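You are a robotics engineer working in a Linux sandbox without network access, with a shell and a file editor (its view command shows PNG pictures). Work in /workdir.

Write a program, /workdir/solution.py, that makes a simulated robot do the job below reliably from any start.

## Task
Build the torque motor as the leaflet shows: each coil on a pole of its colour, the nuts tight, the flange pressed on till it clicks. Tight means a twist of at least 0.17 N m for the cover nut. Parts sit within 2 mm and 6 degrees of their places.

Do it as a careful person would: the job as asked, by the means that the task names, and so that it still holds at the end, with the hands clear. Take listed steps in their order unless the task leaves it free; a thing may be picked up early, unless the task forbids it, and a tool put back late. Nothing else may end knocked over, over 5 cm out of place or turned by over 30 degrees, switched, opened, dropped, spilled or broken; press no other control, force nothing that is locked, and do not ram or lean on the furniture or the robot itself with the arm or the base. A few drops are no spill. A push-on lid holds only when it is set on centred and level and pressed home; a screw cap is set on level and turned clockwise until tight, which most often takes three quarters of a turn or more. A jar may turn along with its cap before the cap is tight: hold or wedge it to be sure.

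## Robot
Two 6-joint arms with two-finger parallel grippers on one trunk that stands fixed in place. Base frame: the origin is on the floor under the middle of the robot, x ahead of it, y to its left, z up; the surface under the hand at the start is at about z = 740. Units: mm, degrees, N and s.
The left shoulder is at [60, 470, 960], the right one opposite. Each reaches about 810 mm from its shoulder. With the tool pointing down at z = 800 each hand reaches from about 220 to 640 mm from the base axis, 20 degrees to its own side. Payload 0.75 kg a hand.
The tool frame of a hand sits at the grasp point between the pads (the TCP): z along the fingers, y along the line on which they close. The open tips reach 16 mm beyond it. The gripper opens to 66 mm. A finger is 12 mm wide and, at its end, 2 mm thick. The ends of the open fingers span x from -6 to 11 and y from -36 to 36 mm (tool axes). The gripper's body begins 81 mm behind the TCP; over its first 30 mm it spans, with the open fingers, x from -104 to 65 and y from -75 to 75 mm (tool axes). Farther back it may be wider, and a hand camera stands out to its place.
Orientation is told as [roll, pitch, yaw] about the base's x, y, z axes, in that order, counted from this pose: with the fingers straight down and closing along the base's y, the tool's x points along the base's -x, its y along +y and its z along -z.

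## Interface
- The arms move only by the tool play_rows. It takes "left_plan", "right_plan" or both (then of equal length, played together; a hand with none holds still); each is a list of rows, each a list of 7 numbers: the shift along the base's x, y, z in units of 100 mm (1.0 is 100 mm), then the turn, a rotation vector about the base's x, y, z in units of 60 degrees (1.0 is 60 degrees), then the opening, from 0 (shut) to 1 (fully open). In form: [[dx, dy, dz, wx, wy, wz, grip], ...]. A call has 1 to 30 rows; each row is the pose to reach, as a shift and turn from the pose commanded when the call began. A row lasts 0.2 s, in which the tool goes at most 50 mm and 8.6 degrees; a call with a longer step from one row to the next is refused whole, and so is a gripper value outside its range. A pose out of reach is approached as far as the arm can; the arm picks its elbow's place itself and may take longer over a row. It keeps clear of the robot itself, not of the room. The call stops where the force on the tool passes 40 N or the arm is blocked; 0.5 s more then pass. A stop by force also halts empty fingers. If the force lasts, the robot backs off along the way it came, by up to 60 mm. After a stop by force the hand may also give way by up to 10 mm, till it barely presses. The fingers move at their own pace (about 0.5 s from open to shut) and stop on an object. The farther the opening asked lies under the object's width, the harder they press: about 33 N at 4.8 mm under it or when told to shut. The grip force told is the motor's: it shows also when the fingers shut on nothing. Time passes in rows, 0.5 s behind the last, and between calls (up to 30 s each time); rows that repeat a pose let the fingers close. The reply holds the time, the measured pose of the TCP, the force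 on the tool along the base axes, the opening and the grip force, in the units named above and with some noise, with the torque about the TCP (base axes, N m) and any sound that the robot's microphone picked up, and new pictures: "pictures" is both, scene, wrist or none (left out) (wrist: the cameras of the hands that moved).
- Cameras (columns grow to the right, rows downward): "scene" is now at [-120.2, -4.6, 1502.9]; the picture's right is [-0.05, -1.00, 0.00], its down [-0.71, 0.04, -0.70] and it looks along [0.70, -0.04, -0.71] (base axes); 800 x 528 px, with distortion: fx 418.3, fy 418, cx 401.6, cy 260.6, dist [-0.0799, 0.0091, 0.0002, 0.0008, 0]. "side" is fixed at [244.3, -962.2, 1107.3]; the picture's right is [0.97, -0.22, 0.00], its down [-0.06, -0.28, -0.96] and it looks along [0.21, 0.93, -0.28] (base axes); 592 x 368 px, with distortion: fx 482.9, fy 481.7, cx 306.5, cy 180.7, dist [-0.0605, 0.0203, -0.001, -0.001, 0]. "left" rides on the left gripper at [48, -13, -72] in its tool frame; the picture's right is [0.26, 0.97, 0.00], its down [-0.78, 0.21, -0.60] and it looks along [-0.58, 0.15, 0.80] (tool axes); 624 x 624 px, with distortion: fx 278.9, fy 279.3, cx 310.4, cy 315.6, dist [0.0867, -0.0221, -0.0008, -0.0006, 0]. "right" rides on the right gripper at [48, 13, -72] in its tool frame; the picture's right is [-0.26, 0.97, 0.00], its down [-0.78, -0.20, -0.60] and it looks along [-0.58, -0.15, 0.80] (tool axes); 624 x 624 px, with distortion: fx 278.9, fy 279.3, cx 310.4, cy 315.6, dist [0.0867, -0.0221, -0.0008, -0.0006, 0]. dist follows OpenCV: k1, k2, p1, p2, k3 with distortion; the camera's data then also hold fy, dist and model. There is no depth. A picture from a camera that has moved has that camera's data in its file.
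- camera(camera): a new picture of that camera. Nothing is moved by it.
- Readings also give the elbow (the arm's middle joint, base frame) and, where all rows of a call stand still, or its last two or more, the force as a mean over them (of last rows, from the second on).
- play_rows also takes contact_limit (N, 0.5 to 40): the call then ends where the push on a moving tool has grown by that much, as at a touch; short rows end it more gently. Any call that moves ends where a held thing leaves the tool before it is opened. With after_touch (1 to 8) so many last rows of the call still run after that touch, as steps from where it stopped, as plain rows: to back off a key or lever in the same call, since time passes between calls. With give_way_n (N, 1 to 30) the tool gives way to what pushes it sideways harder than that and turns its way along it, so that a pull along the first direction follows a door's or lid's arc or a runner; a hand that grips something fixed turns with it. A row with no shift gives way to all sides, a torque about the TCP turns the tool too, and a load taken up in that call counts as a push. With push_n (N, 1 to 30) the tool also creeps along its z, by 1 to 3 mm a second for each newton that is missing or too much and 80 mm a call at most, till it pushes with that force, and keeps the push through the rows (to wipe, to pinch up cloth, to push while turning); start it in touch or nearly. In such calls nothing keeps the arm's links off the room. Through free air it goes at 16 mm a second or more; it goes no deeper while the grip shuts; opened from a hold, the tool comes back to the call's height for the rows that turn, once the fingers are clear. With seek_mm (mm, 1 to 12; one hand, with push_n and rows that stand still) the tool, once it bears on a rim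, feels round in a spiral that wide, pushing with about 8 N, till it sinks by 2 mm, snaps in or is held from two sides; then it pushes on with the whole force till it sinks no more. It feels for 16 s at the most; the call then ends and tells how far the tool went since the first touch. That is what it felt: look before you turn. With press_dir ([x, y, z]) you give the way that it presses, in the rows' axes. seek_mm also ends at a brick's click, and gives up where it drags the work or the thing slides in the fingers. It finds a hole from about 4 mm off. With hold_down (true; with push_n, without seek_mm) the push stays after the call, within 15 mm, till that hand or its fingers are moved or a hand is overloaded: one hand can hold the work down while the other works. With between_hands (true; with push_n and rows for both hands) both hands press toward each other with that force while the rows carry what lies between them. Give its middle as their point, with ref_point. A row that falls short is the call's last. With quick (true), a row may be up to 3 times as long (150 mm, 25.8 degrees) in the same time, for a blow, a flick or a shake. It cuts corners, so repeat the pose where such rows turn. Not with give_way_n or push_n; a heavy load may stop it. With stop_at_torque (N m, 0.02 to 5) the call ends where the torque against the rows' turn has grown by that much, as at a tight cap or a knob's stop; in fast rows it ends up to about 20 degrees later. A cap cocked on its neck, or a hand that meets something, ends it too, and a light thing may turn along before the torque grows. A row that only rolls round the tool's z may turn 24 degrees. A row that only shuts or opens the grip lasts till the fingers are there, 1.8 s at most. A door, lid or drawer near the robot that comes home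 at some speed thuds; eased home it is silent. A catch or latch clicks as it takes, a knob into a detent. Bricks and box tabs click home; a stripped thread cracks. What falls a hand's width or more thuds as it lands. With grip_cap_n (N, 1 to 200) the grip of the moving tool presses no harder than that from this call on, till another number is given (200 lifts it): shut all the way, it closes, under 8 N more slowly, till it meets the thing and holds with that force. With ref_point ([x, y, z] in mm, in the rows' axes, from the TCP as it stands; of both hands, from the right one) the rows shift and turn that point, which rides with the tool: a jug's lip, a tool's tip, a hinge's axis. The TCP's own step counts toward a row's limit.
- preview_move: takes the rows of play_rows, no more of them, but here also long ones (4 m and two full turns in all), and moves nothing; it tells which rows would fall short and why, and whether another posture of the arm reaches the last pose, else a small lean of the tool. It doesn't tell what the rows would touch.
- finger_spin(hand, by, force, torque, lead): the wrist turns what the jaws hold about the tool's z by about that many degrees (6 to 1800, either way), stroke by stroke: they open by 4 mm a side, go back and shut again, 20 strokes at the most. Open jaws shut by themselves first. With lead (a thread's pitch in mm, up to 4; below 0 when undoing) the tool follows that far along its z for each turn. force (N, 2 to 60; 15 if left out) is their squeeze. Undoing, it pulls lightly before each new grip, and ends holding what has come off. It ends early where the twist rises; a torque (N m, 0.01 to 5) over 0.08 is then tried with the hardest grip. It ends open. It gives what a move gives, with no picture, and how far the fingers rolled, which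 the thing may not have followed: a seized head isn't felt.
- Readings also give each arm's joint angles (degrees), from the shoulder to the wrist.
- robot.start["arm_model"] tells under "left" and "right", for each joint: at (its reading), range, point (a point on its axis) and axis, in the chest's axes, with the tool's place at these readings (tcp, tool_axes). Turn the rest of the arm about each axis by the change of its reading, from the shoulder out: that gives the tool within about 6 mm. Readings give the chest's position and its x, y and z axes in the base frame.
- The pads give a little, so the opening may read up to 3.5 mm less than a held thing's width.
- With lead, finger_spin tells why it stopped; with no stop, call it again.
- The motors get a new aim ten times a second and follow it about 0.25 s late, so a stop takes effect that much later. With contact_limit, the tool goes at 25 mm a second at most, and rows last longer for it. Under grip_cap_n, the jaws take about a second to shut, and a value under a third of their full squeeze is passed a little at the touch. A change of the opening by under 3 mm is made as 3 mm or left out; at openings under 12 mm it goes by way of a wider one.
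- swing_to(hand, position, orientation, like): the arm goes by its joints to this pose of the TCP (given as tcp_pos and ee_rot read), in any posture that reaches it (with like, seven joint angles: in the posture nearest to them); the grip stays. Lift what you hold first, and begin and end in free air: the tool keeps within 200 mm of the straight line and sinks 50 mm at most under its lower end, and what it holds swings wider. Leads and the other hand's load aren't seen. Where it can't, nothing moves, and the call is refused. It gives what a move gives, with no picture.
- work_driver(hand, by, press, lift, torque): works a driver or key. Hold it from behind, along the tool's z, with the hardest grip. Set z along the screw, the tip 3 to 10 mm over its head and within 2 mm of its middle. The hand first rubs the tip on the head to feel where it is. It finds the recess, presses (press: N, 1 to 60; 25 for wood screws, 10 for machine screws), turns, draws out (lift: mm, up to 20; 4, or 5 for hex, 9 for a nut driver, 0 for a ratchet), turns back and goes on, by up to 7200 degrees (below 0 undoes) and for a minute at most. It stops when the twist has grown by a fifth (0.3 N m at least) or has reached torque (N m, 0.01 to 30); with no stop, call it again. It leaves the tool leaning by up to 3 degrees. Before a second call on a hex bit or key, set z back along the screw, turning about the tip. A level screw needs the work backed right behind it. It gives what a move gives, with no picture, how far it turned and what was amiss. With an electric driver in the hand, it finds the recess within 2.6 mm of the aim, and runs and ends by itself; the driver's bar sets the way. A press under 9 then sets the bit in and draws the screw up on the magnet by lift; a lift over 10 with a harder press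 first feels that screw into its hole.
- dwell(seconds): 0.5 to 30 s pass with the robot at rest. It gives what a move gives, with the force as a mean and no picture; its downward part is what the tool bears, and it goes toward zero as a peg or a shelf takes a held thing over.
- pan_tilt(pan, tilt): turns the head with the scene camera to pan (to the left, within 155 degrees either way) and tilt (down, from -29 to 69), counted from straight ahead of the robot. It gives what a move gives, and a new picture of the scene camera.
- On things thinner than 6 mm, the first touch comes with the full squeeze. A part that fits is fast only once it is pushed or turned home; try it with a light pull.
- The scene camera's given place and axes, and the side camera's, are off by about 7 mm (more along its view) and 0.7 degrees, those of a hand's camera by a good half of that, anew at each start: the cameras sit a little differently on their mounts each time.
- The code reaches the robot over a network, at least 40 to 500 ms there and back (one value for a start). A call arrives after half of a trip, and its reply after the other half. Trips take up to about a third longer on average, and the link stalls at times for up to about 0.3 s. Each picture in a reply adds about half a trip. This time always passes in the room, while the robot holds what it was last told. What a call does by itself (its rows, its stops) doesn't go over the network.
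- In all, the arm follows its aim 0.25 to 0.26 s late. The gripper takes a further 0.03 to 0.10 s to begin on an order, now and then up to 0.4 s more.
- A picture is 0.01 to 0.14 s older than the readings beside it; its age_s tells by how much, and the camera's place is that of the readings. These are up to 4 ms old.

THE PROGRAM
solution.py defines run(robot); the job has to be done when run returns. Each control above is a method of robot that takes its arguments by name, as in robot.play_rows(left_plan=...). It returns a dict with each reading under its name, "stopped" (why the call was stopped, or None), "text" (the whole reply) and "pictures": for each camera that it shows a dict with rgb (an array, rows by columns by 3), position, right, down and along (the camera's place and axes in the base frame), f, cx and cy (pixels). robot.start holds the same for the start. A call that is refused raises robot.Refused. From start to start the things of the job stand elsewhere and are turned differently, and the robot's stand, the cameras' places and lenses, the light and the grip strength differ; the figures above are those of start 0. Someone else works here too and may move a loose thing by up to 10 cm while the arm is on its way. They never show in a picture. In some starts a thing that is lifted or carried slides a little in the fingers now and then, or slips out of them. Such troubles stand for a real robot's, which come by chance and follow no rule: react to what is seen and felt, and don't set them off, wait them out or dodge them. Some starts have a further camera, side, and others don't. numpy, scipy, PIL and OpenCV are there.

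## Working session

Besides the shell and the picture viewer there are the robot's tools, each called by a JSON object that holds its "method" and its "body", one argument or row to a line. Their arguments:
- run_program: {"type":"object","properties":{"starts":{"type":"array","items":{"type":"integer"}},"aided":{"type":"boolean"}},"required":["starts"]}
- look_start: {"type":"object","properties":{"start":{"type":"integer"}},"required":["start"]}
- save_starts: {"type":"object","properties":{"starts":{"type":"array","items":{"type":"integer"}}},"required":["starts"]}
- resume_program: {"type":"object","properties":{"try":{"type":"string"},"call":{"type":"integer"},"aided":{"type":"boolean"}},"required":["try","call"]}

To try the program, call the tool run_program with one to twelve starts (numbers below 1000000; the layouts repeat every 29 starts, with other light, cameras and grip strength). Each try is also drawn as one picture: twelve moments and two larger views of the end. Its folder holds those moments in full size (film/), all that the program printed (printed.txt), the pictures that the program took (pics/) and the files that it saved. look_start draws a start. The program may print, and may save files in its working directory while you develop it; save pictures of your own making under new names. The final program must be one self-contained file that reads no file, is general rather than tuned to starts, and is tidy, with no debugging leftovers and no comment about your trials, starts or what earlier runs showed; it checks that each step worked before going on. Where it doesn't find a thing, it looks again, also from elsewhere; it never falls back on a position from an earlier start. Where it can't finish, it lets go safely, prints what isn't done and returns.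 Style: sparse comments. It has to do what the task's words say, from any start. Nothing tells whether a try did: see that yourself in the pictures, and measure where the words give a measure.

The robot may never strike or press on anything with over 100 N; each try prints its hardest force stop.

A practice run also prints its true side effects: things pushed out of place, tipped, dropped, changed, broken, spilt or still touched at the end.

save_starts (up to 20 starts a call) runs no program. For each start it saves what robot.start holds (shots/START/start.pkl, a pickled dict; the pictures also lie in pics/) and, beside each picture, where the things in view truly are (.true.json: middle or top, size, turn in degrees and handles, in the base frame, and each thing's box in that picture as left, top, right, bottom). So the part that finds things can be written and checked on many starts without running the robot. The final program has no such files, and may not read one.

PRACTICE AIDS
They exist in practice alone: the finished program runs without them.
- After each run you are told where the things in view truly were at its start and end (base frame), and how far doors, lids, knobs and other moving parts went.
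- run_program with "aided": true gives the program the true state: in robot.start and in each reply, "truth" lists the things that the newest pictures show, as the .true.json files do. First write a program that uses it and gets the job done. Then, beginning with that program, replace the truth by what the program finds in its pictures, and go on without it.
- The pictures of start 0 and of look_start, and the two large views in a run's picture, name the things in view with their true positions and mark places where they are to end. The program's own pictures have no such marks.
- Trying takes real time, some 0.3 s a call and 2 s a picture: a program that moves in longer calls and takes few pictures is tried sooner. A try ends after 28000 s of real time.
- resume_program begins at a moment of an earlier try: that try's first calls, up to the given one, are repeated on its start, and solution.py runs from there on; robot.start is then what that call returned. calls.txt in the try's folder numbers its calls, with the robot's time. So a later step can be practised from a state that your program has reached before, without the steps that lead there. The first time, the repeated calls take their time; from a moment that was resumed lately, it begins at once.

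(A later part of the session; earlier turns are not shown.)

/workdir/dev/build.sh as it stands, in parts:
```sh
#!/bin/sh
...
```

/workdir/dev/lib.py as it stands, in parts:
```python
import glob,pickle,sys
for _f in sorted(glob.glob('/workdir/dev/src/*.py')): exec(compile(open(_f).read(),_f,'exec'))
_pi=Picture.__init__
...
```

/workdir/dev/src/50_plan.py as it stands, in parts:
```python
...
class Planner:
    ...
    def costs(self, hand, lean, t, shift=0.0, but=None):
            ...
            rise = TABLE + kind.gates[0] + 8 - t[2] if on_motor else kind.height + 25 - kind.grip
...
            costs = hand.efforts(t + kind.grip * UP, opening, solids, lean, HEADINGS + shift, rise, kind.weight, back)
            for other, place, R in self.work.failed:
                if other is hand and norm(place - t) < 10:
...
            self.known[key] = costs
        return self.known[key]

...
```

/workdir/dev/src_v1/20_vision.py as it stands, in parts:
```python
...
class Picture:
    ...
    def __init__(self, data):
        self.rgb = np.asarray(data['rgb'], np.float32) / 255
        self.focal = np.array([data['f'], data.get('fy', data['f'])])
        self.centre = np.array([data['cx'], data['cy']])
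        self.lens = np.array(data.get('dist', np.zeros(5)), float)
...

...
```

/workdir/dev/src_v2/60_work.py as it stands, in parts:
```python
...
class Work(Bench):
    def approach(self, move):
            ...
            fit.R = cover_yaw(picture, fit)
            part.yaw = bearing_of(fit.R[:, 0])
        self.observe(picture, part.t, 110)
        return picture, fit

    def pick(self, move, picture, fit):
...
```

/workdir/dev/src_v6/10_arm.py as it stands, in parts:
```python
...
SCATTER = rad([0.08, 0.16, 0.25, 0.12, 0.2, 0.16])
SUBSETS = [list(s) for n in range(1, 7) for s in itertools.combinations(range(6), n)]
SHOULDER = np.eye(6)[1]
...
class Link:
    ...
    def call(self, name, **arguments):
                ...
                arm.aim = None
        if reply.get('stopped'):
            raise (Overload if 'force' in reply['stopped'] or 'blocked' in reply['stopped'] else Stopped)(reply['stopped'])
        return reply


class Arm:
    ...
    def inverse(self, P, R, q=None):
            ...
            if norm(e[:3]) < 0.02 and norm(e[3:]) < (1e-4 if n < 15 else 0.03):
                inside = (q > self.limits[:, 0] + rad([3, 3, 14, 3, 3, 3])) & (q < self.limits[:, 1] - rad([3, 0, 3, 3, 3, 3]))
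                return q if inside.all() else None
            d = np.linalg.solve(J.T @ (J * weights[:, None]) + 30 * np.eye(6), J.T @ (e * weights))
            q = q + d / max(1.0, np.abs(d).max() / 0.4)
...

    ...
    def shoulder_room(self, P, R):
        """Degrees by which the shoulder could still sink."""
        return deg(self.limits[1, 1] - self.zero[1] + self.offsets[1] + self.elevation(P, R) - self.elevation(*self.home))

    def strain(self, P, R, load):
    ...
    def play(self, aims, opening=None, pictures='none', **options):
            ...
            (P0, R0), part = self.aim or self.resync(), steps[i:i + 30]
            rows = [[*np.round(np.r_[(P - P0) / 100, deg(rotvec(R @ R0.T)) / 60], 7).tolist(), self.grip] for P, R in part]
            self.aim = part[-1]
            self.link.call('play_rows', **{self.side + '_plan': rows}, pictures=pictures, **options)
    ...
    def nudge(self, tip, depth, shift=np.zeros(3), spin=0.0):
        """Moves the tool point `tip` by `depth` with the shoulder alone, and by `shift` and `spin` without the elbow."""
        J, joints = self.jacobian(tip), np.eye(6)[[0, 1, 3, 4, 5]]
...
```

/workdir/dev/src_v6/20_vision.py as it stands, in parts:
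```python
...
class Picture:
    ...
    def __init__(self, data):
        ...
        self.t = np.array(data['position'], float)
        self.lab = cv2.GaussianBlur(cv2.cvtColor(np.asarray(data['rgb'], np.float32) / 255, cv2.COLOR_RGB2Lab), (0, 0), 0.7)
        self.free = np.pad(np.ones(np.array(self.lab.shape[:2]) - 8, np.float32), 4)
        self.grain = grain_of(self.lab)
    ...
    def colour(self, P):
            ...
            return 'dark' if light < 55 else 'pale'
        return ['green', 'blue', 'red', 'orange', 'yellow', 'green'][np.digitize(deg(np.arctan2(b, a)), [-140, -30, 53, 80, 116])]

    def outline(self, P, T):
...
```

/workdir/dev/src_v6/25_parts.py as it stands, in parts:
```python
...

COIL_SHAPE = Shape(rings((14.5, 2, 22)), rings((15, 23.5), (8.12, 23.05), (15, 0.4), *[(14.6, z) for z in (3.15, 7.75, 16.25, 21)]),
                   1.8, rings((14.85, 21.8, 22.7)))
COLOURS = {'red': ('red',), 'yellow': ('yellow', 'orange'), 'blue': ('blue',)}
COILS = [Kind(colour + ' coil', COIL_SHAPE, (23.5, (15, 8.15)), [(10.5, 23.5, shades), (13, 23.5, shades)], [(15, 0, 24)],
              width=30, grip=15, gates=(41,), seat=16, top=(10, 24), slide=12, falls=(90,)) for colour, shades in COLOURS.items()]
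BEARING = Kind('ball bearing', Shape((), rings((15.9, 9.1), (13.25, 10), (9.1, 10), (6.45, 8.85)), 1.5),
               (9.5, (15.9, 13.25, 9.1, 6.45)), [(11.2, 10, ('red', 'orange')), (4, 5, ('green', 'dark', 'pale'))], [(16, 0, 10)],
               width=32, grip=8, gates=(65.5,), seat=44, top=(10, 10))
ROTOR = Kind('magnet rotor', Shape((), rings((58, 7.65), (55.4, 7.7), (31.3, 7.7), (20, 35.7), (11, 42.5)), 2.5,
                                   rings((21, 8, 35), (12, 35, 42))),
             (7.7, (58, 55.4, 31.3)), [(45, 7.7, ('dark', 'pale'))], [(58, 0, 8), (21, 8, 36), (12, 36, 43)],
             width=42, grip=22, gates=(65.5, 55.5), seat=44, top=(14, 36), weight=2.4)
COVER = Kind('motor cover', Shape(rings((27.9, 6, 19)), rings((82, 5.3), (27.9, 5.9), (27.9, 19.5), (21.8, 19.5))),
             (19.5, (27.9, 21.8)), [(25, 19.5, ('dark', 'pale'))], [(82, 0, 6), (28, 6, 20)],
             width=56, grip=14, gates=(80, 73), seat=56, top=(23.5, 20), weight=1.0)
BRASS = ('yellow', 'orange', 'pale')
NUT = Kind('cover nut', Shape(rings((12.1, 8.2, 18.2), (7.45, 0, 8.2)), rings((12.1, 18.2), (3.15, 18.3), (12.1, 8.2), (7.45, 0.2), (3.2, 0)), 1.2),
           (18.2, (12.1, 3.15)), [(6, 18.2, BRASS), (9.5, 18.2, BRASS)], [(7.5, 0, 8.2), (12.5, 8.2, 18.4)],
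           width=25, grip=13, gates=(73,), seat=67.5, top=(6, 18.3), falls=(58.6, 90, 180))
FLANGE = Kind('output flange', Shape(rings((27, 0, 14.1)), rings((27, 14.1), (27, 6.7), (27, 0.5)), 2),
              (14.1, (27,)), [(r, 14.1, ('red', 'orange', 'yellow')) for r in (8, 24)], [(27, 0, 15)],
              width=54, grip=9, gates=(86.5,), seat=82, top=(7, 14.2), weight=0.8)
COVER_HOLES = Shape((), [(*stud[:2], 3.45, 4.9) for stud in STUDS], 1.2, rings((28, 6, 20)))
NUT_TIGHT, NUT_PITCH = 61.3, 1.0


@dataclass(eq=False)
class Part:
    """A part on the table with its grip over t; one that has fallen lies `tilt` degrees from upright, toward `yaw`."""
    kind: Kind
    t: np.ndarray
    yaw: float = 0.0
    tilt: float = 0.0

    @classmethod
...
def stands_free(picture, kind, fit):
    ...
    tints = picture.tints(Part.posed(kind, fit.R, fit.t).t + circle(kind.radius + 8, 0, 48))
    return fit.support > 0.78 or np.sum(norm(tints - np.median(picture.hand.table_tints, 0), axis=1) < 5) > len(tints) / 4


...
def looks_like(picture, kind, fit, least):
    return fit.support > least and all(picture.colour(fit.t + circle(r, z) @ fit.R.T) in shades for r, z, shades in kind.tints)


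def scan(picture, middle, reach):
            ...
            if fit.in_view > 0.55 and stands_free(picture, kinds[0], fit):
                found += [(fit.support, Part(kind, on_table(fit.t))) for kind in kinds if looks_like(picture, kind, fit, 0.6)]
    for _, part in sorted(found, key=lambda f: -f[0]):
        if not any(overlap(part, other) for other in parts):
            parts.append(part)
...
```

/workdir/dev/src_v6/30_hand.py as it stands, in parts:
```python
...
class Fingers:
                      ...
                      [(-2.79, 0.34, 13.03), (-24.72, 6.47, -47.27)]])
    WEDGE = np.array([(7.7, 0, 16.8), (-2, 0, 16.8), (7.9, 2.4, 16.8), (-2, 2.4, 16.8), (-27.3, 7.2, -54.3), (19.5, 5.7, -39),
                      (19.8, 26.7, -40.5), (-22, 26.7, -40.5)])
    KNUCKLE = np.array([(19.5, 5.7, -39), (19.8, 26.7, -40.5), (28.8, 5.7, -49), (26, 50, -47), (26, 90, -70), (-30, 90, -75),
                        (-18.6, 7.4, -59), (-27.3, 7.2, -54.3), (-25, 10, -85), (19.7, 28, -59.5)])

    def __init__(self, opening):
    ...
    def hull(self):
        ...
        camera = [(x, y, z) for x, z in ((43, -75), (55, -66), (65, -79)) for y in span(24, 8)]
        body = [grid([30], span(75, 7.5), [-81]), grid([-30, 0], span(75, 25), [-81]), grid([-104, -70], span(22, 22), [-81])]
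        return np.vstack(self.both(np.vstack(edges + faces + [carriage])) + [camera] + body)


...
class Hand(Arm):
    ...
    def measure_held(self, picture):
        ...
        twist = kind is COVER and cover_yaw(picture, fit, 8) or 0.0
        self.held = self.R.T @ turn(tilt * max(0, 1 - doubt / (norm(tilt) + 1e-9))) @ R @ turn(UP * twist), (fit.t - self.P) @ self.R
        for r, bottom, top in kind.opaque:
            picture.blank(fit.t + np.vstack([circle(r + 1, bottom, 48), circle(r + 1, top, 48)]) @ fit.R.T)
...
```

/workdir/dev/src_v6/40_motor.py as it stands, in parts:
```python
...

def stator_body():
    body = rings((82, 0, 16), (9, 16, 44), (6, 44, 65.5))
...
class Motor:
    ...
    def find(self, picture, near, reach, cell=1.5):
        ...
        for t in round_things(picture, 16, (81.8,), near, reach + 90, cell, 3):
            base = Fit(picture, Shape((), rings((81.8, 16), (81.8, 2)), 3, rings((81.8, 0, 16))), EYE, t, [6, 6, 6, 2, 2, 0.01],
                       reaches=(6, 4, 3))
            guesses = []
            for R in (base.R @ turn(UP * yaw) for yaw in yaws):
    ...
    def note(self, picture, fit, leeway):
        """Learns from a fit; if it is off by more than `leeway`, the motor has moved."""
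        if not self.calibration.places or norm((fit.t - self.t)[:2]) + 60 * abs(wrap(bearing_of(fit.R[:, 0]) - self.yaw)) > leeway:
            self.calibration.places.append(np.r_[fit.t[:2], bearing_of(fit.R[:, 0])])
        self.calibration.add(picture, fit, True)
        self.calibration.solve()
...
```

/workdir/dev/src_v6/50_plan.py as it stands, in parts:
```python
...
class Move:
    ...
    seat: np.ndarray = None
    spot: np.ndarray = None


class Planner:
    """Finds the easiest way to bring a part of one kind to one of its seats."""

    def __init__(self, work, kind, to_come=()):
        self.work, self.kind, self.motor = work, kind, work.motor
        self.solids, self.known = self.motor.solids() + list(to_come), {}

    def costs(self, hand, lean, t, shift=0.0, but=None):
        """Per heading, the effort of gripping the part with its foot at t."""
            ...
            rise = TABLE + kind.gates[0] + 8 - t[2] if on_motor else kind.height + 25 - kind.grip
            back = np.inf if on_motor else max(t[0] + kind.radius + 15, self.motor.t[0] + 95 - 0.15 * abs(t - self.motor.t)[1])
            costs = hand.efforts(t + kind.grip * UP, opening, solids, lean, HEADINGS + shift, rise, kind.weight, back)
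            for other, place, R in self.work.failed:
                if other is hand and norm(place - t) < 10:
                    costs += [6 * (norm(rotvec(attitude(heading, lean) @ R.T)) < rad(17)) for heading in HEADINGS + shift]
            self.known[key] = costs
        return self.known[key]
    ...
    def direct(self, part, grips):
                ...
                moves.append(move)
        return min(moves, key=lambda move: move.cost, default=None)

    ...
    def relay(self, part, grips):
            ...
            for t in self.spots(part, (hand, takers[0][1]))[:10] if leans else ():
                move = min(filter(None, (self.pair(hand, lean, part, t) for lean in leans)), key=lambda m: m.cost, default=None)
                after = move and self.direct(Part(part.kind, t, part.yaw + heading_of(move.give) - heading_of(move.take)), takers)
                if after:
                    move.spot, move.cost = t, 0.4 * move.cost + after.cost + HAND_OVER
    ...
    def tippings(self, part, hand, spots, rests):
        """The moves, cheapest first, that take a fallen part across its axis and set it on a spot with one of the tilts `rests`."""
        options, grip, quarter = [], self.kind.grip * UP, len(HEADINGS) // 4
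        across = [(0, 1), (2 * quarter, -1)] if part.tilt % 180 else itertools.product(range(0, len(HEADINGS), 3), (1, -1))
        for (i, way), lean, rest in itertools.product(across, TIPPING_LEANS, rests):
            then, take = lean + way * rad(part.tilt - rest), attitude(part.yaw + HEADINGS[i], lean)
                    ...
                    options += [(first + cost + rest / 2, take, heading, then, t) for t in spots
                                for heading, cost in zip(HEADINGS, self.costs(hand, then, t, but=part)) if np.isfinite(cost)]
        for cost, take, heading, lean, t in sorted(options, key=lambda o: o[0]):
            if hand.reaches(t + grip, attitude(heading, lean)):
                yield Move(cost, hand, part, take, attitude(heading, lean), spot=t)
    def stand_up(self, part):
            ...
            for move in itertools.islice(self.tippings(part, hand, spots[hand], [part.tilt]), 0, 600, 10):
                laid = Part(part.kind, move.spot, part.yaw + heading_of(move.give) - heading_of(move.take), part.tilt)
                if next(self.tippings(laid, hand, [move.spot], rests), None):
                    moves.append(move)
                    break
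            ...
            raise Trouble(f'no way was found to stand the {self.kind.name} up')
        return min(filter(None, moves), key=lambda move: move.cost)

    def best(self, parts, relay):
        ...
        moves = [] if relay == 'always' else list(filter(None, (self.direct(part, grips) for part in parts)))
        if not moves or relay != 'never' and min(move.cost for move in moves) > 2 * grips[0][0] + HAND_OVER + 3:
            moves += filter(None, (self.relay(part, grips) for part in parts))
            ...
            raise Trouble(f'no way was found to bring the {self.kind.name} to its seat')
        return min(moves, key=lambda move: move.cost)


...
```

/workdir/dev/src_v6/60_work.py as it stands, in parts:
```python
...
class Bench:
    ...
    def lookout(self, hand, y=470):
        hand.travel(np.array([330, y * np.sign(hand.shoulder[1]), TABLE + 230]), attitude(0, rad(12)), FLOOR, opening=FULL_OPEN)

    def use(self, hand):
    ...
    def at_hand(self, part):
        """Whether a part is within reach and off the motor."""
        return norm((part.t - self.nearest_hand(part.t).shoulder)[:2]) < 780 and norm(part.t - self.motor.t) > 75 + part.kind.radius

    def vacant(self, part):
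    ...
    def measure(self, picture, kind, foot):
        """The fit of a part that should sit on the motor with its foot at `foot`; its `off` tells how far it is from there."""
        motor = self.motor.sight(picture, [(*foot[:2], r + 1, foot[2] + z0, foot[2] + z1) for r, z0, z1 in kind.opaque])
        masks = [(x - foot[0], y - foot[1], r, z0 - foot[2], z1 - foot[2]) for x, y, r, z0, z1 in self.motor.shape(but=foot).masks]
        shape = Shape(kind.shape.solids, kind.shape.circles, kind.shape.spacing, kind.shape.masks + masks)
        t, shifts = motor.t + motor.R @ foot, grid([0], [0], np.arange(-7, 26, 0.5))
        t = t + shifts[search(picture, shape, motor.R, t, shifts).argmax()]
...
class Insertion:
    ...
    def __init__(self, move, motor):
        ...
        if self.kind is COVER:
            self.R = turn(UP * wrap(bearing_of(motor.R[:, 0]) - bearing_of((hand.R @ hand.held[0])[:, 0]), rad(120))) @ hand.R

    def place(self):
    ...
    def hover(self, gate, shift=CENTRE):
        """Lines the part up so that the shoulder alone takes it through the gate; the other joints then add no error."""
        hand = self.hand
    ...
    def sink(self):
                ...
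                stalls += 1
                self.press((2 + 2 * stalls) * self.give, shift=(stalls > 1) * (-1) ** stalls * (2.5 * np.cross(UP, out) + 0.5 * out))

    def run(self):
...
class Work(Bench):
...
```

```bash
cd /workdir && cat > /tmp/tidy.py <<'EOF'
exec(open('/tmp/sub.py').read())
f='10_arm.py'
sub(f,"""        if reply.get('stopped'):
            raise (Overload if 'force' in reply['stopped'] or 'blocked' in reply['stopped'] else Stopped)(reply['stopped'])
""","""        why = reply.get('stopped')
        if why:
            raise (Overload if 'force' in why or 'blocked' in why else Stopped)(why)
""")
sub(f,"""                inside = (q > self.limits[:, 0] + rad([3, 3, 14, 3, 3, 3])) & (q < self.limits[:, 1] - rad([3, 0, 3, 3, 3, 3]))
                return q if inside.all() else None
""","""                low, high = (self.limits + LIMIT_MARGINS).T
                return q if np.all((low < q) & (q < high)) else None
""")
sub(f,"""SUBSETS =""","""LIMIT_MARGINS = rad([(3, -3), (3, 0), (14, -3), (3, -3), (3, -3), (3, -3)])
SUBSETS =""")
sub(f,"""        return deg(self.limits[1, 1] - self.zero[1] + self.offsets[1] + self.elevation(P, R) - self.elevation(*self.home))
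""","""        at_home = self.limits[1, 1] - self.zero[1] + self.offsets[1]
        return deg(at_home + self.elevation(P, R) - self.elevation(*self.home))
""")
sub(f,"""            rows = [[*np.round(np.r_[(P - P0) / 100, deg(rotvec(R @ R0.T)) / 60], 7).tolist(), self.grip] for P, R in part]
""","""            rows = [np.r_[(P - P0) / 100, deg(rotvec(R @ R0.T)) / 60, self.grip].round(7).tolist() for P, R in part]
""")
sub(f,'''"""Moves the tool point `tip` by `depth` with the shoulder alone, and by `shift` and `spin` without the elbow."""''',
'''"""Lowers the tool point `tip` by `depth` with the shoulder alone; `shift` and `spin` leave the elbow out."""''')
f='20_vision.py'
sub(f,"""        self.lab = cv2.GaussianBlur(cv2.cvtColor(np.asarray(data['rgb'], np.float32) / 255, cv2.COLOR_RGB2Lab), (0, 0), 0.7)
""","""        rgb = np.asarray(data['rgb'], np.float32) / 255
        self.lab = cv2.GaussianBlur(cv2.cvtColor(rgb, cv2.COLOR_RGB2Lab), (0, 0), 0.7)
""")
sub(f,"""        return ['green', 'blue', 'red', 'orange', 'yellow', 'green'][np.digitize(deg(np.arctan2(b, a)), [-140, -30, 53, 80, 116])]
""","""        hue = deg(np.arctan2(b, a))
        return ['green', 'blue', 'red', 'orange', 'yellow', 'green'][np.digitize(hue, [-140, -30, 53, 80, 116])]
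""")
f='25_parts.py'
s=open('/workdir/dev/src/'+f).read()
a=s.index('COIL_SHAPE = '); b=s.index('COVER_HOLES =')
s=s[:a]+'''COLOURS = {'red': ('red',), 'yellow': ('yellow', 'orange'), 'blue': ('blue',)}
BRASS = ('yellow', 'orange', 'pale')
COILS = [Kind(colour + ' coil',
              Shape(rings((14.5, 2, 22)),
                    rings((15, 23.5), (8.12, 23.05), (15, 0.4), *[(14.6, z) for z in (3.15, 7.75, 16.25, 21)]),
                    1.8, rings((14.85, 21.8, 22.7))),
              face=(23.5, (15, 8.15)), tints=[(10.5, 23.5, shades), (13, 23.5, shades)], body=[(15, 0, 24)],
              width=30, grip=15, gates=(41,), seat=16, top=(10, 24), slide=12, falls=(90,))
         for colour, shades in COLOURS.items()]
BEARING = Kind('ball bearing', Shape((), rings((15.9, 9.1), (13.25, 10), (9.1, 10), (6.45, 8.85)), 1.5),
               face=(9.5, (15.9, 13.25, 9.1, 6.45)),
               tints=[(11.2, 10, ('red', 'orange')), (4, 5, ('green', 'dark', 'pale'))], body=[(16, 0, 10)],
               width=32, grip=8, gates=(65.5,), seat=44, top=(10, 10))
ROTOR = Kind('magnet rotor',
             Shape((), rings((58, 7.65), (55.4, 7.7), (31.3, 7.7), (20, 35.7), (11, 42.5)),
                   2.5, rings((21, 8, 35), (12, 35, 42))),
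             face=(7.7, (58, 55.4, 31.3)), tints=[(45, 7.7, ('dark', 'pale'))],
             body=[(58, 0, 8), (21, 8, 36), (12, 36, 43)],
             width=42, grip=22, gates=(65.5, 55.5), seat=44, top=(14, 36), weight=2.4)
COVER = Kind('motor cover', Shape(rings((27.9, 6, 19)), rings((82, 5.3), (27.9, 5.9), (27.9, 19.5), (21.8, 19.5))),
             face=(19.5, (27.9, 21.8)), tints=[(25, 19.5, ('dark', 'pale'))], body=[(82, 0, 6), (28, 6, 20)],
             width=56, grip=14, gates=(80, 73), seat=56, top=(23.5, 20), weight=1.0)
NUT = Kind('cover nut',
           Shape(rings((12.1, 8.2, 18.2), (7.45, 0, 8.2)),
                 rings((12.1, 18.2), (3.15, 18.3), (12.1, 8.2), (7.45, 0.2), (3.2, 0)), 1.2),
           face=(18.2, (12.1, 3.15)), tints=[(6, 18.2, BRASS), (9.5, 18.2, BRASS)],
           body=[(7.5, 0, 8.2), (12.5, 8.2, 18.4)],
           width=25, grip=13, gates=(73,), seat=67.5, top=(6, 18.3), falls=(58.6, 90, 180))
FLANGE = Kind('output flange', Shape(rings((27, 0, 14.1)), rings((27, 14.1), (27, 6.7), (27, 0.5)), 2),
              face=(14.1, (27,)), tints=[(r, 14.1, ('red', 'orange', 'yellow')) for r in (8, 24)], body=[(27, 0, 15)],
              width=54, grip=9, gates=(86.5,), seat=82, top=(7, 14.2), weight=0.8)
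'''+s[b:]
open('/workdir/dev/src/'+f,'w').write(s)
sub(f,"""    return fit.support > 0.78 or np.sum(norm(tints - np.median(picture.hand.table_tints, 0), axis=1) < 5) > len(tints) / 4
""","""    on_table_top = norm(tints - np.median(picture.hand.table_tints, 0), axis=1) < 5
    return fit.support > 0.78 or on_table_top.sum() > len(tints) / 4
""")
sub(f,"""    return fit.support > least and all(picture.colour(fit.t + circle(r, z) @ fit.R.T) in shades for r, z, shades in kind.tints)
""","""    return fit.support > least and all(picture.colour(fit.t + circle(r, z) @ fit.R.T) in shades
                                       for r, z, shades in kind.tints)
""")
sub(f,"""                found += [(fit.support, Part(kind, on_table(fit.t))) for kind in kinds if looks_like(picture, kind, fit, 0.6)]
""","""                found += [(fit.support, Part(kind, on_table(fit.t)))
                          for kind in kinds if looks_like(picture, kind, fit, 0.6)]
""")
f='30_hand.py'
sub(f,"""    WEDGE = np.array([(7.7, 0, 16.8), (-2, 0, 16.8), (7.9, 2.4, 16.8), (-2, 2.4, 16.8), (-27.3, 7.2, -54.3), (19.5, 5.7, -39),
                      (19.8, 26.7, -40.5), (-22, 26.7, -40.5)])
    KNUCKLE = np.array([(19.5, 5.7, -39), (19.8, 26.7, -40.5), (28.8, 5.7, -49), (26, 50, -47), (26, 90, -70), (-30, 90, -75),
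                        (-18.6, 7.4, -59), (-27.3, 7.2, -54.3), (-25, 10, -85), (19.7, 28, -59.5)])
""","""    WEDGE = np.array([(7.7, 0, 16.8), (-2, 0, 16.8), (7.9, 2.4, 16.8), (-2, 2.4, 16.8),
                      (-27.3, 7.2, -54.3), (19.5, 5.7, -39), (19.8, 26.7, -40.5), (-22, 26.7, -40.5)])
    KNUCKLE = np.array([(19.5, 5.7, -39), (19.8, 26.7, -40.5), (28.8, 5.7, -49), (26, 50, -47), (26, 90, -70),
                        (-30, 90, -75), (-18.6, 7.4, -59), (-27.3, 7.2, -54.3), (-25, 10, -85), (19.7, 28, -59.5)])
""")
sub(f,"""        body = [grid([30], span(75, 7.5), [-81]), grid([-30, 0], span(75, 25), [-81]), grid([-104, -70], span(22, 22), [-81])]
""","""        body = [grid([30], span(75, 7.5), [-81]), grid([-30, 0], span(75, 25), [-81]),
                grid([-104, -70], span(22, 22), [-81])]
""")
sub(f,"""        self.held = self.R.T @ turn(tilt * max(0, 1 - doubt / (norm(tilt) + 1e-9))) @ R @ turn(UP * twist), (fit.t - self.P) @ self.R
""","""        R = turn(tilt * max(0, 1 - doubt / (norm(tilt) + 1e-9))) @ R @ turn(UP * twist)
        self.held = self.R.T @ R, (fit.t - self.P) @ self.R
""")
f='40_motor.py'
sub(f,"""            base = Fit(picture, Shape((), rings((81.8, 16), (81.8, 2)), 3, rings((81.8, 0, 16))), EYE, t, [6, 6, 6, 2, 2, 0.01],
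                       reaches=(6, 4, 3))
""","""            base = Fit(picture, BASE_PLATE, EYE, t, [6, 6, 6, 2, 2, 0.01], reaches=(6, 4, 3))
""")
sub(f,"""def stator_body():""","""BASE_PLATE = Shape((), rings((81.8, 16), (81.8, 2)), 3, rings((81.8, 0, 16)))


def stator_body():""")
sub(f,"""        if not self.calibration.places or norm((fit.t - self.t)[:2]) + 60 * abs(wrap(bearing_of(fit.R[:, 0]) - self.yaw)) > leeway:
            self.calibration.places.append(np.r_[fit.t[:2], bearing_of(fit.R[:, 0])])
""","""        yaw = bearing_of(fit.R[:, 0])
        if not self.calibration.places or norm((fit.t - self.t)[:2]) + 60 * abs(wrap(yaw - self.yaw)) > leeway:
            self.calibration.places.append(np.r_[fit.t[:2], yaw])
""")
f='50_plan.py'
sub(f,"""            back = np.inf if on_motor else max(t[0] + kind.radius + 15, self.motor.t[0] + 95 - 0.15 * abs(t - self.motor.t)[1])
""","""            behind_motor = self.motor.t[0] + 95 - 0.15 * abs(t - self.motor.t)[1]
            back = np.inf if on_motor else max(t[0] + kind.radius + 15, behind_motor)
""")
sub(f,"""                    costs += [6 * (norm(rotvec(attitude(heading, lean) @ R.T)) < rad(17)) for heading in HEADINGS + shift]
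""","""                    costs += [6 * (norm(rotvec(attitude(h, lean) @ R.T)) < rad(17)) for h in HEADINGS + shift]
""")
sub(f,"""                move = min(filter(None, (self.pair(hand, lean, part, t) for lean in leans)), key=lambda m: m.cost, default=None)
                after = move and self.direct(Part(part.kind, t, part.yaw + heading_of(move.give) - heading_of(move.take)), takers)
""","""                move = cheapest(self.pair(hand, lean, part, t) for lean in leans)
                after = move and self.direct(move.result(t), takers)
""")
sub(f,"""    spot: np.ndarray = None

""","""    spot: np.ndarray = None

    def result(self, t):
        \"\"\"The part as this move would leave it at t.\"\"\"
        return Part(self.part.kind, t, self.part.yaw + heading_of(self.give) - heading_of(self.take), self.part.tilt)


def cheapest(moves):
    return min(filter(None, moves), key=lambda move: move.cost, default=None)

""")
sub(f,"return min(moves, key=lambda move: move.cost, default=None)","return cheapest(moves)",2)
sub(f,"return min(filter(None, moves), key=lambda move: move.cost)\n","return cheapest(moves)\n")
sub(f,"return min(moves, key=lambda move: move.cost)\n","return cheapest(moves)\n")
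sub(f,"min(move.cost for move in moves) >","cheapest(moves).cost >")
sub(f,"""                laid = Part(part.kind, move.spot, part.yaw + heading_of(move.give) - heading_of(move.take), part.tilt)
                if next(self.tippings(laid, hand, [move.spot], rests), None):
""","""                if next(self.tippings(move.result(move.spot), hand, [move.spot], rests), None):
""")
sub(f,'''"""The moves, cheapest first, that take a fallen part across its axis and set it on a spot with one of the tilts `rests`."""''',
'''"""The moves, cheapest first, that set a fallen part on a spot with one of the tilts `rests`."""''')
sub(f,"""        options, grip, quarter = [], self.kind.grip * UP, len(HEADINGS) // 4
        across = [(0, 1), (2 * quarter, -1)] if part.tilt % 180 else itertools.product(range(0, len(HEADINGS), 3), (1, -1))
""","""        options, grip, count = [], self.kind.grip * UP, len(HEADINGS)
        across = [(0, 1), (count // 2, -1)] if part.tilt % 180 else itertools.product(range(0, count, 3), (1, -1))
""")
sub(f,"""                                for heading, cost in zip(HEADINGS, self.costs(hand, then, t, but=part)) if np.isfinite(cost)]
""","""                                for heading, cost in zip(HEADINGS, self.costs(hand, then, t, but=part))
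                                if np.isfinite(cost)]
""")
f='60_work.py'
sub(f,"""        hand.travel(np.array([330, y * np.sign(hand.shoulder[1]), TABLE + 230]), attitude(0, rad(12)), FLOOR, opening=FULL_OPEN)
""","""        P = np.array([330, y * np.sign(hand.shoulder[1]), TABLE + 230])
        hand.travel(P, attitude(0, rad(12)), FLOOR, opening=FULL_OPEN)
""")
sub(f,"""        return norm((part.t - self.nearest_hand(part.t).shoulder)[:2]) < 780 and norm(part.t - self.motor.t) > 75 + part.kind.radius
""","""        reach = norm((part.t - self.nearest_hand(part.t).shoulder)[:2])
        return reach < 780 and norm(part.t - self.motor.t) > 75 + part.kind.radius
""")
sub(f,'''"""The fit of a part that should sit on the motor with its foot at `foot`; its `off` tells how far it is from there."""''',
'''"""The fit of a part that should have its foot at `foot` on the motor; its `off` tells how far off it is."""''')
sub(f,"""        masks = [(x - foot[0], y - foot[1], r, z0 - foot[2], z1 - foot[2]) for x, y, r, z0, z1 in self.motor.shape(but=foot).masks]
""","""        masks = [(x - foot[0], y - foot[1], r, z0 - foot[2], z1 - foot[2])
                 for x, y, r, z0, z1 in self.motor.shape(but=foot).masks]
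""")
sub(f,"""            self.R = turn(UP * wrap(bearing_of(motor.R[:, 0]) - bearing_of((hand.R @ hand.held[0])[:, 0]), rad(120))) @ hand.R
""","""            twist = bearing_of(motor.R[:, 0]) - bearing_of((hand.R @ hand.held[0])[:, 0])
            self.R = turn(UP * wrap(twist, rad(120))) @ hand.R
""")
sub(f,'''"""Lines the part up so that the shoulder alone takes it through the gate; the other joints then add no error."""''',
'''"""Lines the part up so that the shoulder alone takes it through the gate, and no other joint adds error."""''')
sub(f,"""                self.press((2 + 2 * stalls) * self.give, shift=(stalls > 1) * (-1) ** stalls * (2.5 * np.cross(UP, out) + 0.5 * out))
""","""                wiggle = (stalls > 1) * (-1) ** stalls * (2.5 * np.cross(UP, out) + 0.5 * out)
                self.press((2 + 2 * stalls) * self.give, shift=wiggle)
""")
sub(f,'''"""Whether the part went on. A short way could also be a part that gave way in the fingers, so that is looked at."""''',
'''"""Whether the part went on. After a short way it is looked at, as it may have given way in the fingers."""''')
sub(f,'''"""Picks the handiest of these parts up if it is still there, and sets it down if that is the plan; returns the move made."""''',
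'''"""Picks up the handiest of these parts and sets it down if that is the plan; returns the move, or None."""''')
EOF
python /tmp/tidy.py && for f in dev/src/*.py; do awk -v f=$f 'length>120{print f":"NR":"length": "$0}' $f; done; dev/build.sh final; python -m pyflakes solution.py 2>&1 | head; wc solution.py; cat dev/test_plan.py | head -60
```

```text
python3.13: No module named pyflakes
 1816 10980 87061 solution.py
exec(open('/workdir/dev/lib.py').read())
import types,time
L=pickle.load(open('dev/layouts.pkl','rb'))
def trace(*a): print(*a)
KINDS={k.name:k for k in COILS+[BEARING,ROTOR,COVER,NUT,FLANGE]}
for s in map(int,sys.argv[1:]):
    rng=np.random.default_rng(s)
    st=pickle.load(open(f'shots/{s%29}/start.pkl','rb')); w=Work(types.SimpleNamespace(start=st)); t0=time.time()
    if s>28:
        for h in w.hands: h.offsets=rad(rng.normal(0,1.5,6))
    m=[t for t in L[s%29] if t['name']=='motor stator'][0]; w.calibration.places.append(np.r_[m['centre'][:2],rad(m['yaw'])])
    for k in range(6): w.motor.votes[k,k%3]=1
    w.loose=[Part(KINDS[t['name']],on_table(t['centre']),rad(t['yaw'])) for t in L[s%29] if t['name'] in KINDS]
    things = [part.t + circle(part.kind.radius, 0) for part in w.loose] + [w.motor.t + circle(82, 0)]
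    w.table_edge = cv2.convexHull(np.vstack(things)[:, :2].astype(np.float32))[:, 0]
    out=[f'{s}({s%29}):']
    def go(kind,parts,may):
        mv=Planner(w,kind).best(parts,may); w.busy=mv.hand; out.append(f"{kind.name.split()[-1][:2]}{mv.hand.side[0].upper()}{slant(-mv.take[:,2]):.0f}"+(f'[{mv.cost:.0f}]' if mv.cost>34 else '')+('>' if mv.spot is not None else ''))
        if mv.spot is not None: mv.part.t=mv.spot; mv.part.yaw+=heading_of(mv.give)-heading_of(mv.take)
        return mv
    try:
      for kind,n in [(k,1) for k in ORDER]:
        if kind is COVER:
            to_come = COVER.solids(w.motor.at(COVER.seat * UP)) + [s for stud in STUDS for s in NUT.solids(w.motor.at(stud + NUT_TIGHT * UP))]
            for p in w.of_kind(NUT)+w.of_kind(FLANGE):
                if Planner(w,p.kind,to_come).ease(p)>Planner(w,p.kind).ease(p)+8: out.append('early'); go(p.kind,[p],'always')
        for _ in range(n):
            may='if easier'
            for _ in range(3):
                mv=go(kind,w.of_kind(kind),may); may='never'
                if mv.spot is None: break
            w.loose.remove(mv.part)
            if kind is NUT:
                h,l,hs=widest_stroke(w.hands,w.motor.at(mv.seat+UP*(NUT_TIGHT+NUT.grip)),w.motor.solids()); out.append(f'({h.side[0]}{deg(l):.0f}/{deg(np.ptp(hs)):.0f})')
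            w.motor.fitted.append((kind,mv.seat+UP*(NUT_TIGHT if kind is NUT else kind.seat)))
    except Trouble as e: out.append(f'!!! {e}')
    print(*out,f'{time.time()-t0:.0f}s',flush=True)
```

```bash
cd /workdir && head -12 dev/lib.py; cat > /tmp/cmp.py <<'EOF'
import glob,ast,builtins,numpy as np,types,sys,dataclasses
def load(d):
    m=types.ModuleType('m'+d[-2:]); sys.modules[m.__name__]=m
    exec(''.join(open(f).read() for f in sorted(glob.glob(d+'/*.py'))),m.__dict__); return m
a,b=load('dev/src_v6'),load('dev/src')
for n in ['BEARING','ROTOR','COVER','NUT','FLANGE',0,1,2]:
    ka,kb=[(m.COILS[n] if isinstance(n,int) else getattr(m,n)) for m in(a,b)]
    for f in dataclasses.fields(ka):
        x,y=getattr(ka,f.name),getattr(kb,f.name)
        if f.name=='shape': x,y=vars(x),vars(y)
        assert x==y,(n,f.name,x,y)
assert (a.Fingers.WEDGE==b.Fingers.WEDGE).all() and (a.Fingers.KNUCKLE==b.Fingers.KNUCKLE).all()
src=open('solution.py').read(); tree=ast.parse(src)
import symtable
def walk(t):
    for s in t.get_symbols():
        if s.is_global() and s.is_referenced() and s.get_name() not in b.__dict__ and not hasattr(builtins,s.get_name()): print('undefined',s.get_name(),t.get_name())
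    for c in t.get_children(): walk(c)
walk(symtable.symtable(src,'s','exec'))
import re
names=set(re.findall(r'^\s*(?:def|class) (\w+)',src,re.M))|set(re.findall(r'^([A-Z_]+)\b',src,re.M))
print('unused',[n for n in names if len(re.findall(r'\b'+n+r'\b',src))<2])
print('ok')
EOF
python /tmp/cmp.py; python dev/test_plan.py 0 11 14 43 51 | tee /tmp/new.txt
```

```text
import glob,pickle,sys
for _f in sorted(glob.glob('/workdir/dev/src/*.py')): exec(compile(open(_f).read(),_f,'exec'))
_pi=Picture.__init__
def _pinit(self,d): _pi(self,d); self.rgb=np.asarray(d['rgb'],np.float32)/255
Picture.__init__=_pinit
np.set_printoptions(precision=2,suppress=True,linewidth=200)
def overlay(pic,items,sc=2,col=(255,0,255)):
    im=cv2.resize((pic.rgb[...,::-1]*255).astype(np.uint8),None,fx=sc,fy=sc,interpolation=cv2.INTER_CUBIC)
    for shape,R,t in items:
        u=pic.project(placed(pic,shape,R,t)[0]); u=u[sample(pic.free,u)>.99]
        for x in u: cv2.circle(im,tuple(np.round((x+.5)*sc-.5).astype(int).tolist()),1,col,-1)
    return im
undefined n top
undefined s top
undefined k top
undefined colour top
undefined shades top
undefined z top
undefined r top
undefined stud top
undefined coil top
unused []
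ok
0(0): coR0 coL28 coR0 coR28 coR16 coL34 beL34 roR8 early flR34> coR8 nuR22 (r22/144) nuL16 (r8/176) nuR22 (r0/240) flR0 10s
11(11): coR16 coL34 coL28 coL22[41]> coR28 coR16 coL34 beL34 roR34[37] coR28 nuR34 (r45/64) nuL28 (l22/104) nuR8 (r8/200) flL40 7s
14(14): coL28 coL28 coL16 coL34 coL16 coL34 beL28 roR34[55] coR34 nuR34 (r40/88) nuL22 (l28/116) nuL22 (r22/128) flL28 7s
43(14): coL28 coL28 coL16 coL34 coL16 coL34 beL28 roR34[55] coR34 nuR34 (r40/88) nuL22 (l28/116) nuL22 (r22/128) flL28 7s
51(22): coL0> coR28 coL0[68]> coR45[55] coR28 coL0[72]> coR40[59] coR34 coL28[43]> coR34 beL0[37]> beR28 roR34[58] coR34 nuL40[40] (r45/48) nuR40[39] (r45/56) nuR16 (r22/136) flL0[40]> flR34 10s
```

```bash
cd /workdir && sed 's#/workdir/dev/src/#/workdir/dev/src_v6/#' dev/lib.py > /tmp/lib6.py && sed 's#/workdir/dev/lib.py#/tmp/lib6.py#' dev/test_plan.py > /tmp/tp6.py && python /tmp/tp6.py 0 11 14 43 51 > /tmp/old.txt; diff <(sed 's/ [0-9]*s$//' /tmp/old.txt) <(sed 's/ [0-9]*s$//' /tmp/new.txt) && echo same; dev/build.sh final; grep -n -E "^\s*#|  # " solution.py; tail -5 solution.py
```

```text
same
77:# ---------------------------------------------------------------- arms
350:# ---------------------------------------------------------------- pictures and shapes
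572:# ---------------------------------------------------------------- the parts
592:    face: tuple     # height and radii of the circles seen from above
593:    tints: list     # radius, height and possible colours of rings on it
594:    body: list      # radius, bottom and top of the cylinders that it fills
595:    width: float    # between the pads
596:    grip: float     # height at which it is gripped
597:    gates: tuple    # heights of its foot where it meets something that it slides onto
598:    seat: float     # height of its foot where the sliding ends
599:    top: tuple      # radius and height at which the fingertips can press it down
601:    slide: float = 0.0  # the last of the way, which it slides by itself
602:    falls: tuple = ()   # tilts at which it can lie after a fall
756:# ---------------------------------------------------------------- hand cameras
927:# ---------------------------------------------------------------- the motor and the arms' calibration
1079:# ---------------------------------------------------------------- which hand does what, and how it leans
1268:# ---------------------------------------------------------------- finding things
1422:# ---------------------------------------------------------------- sliding a part on
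1508:# ---------------------------------------------------------------- screwing a nut down
1572:# ---------------------------------------------------------------- the work
            self.use(None)


def run(robot):
    Work(robot).build()
```

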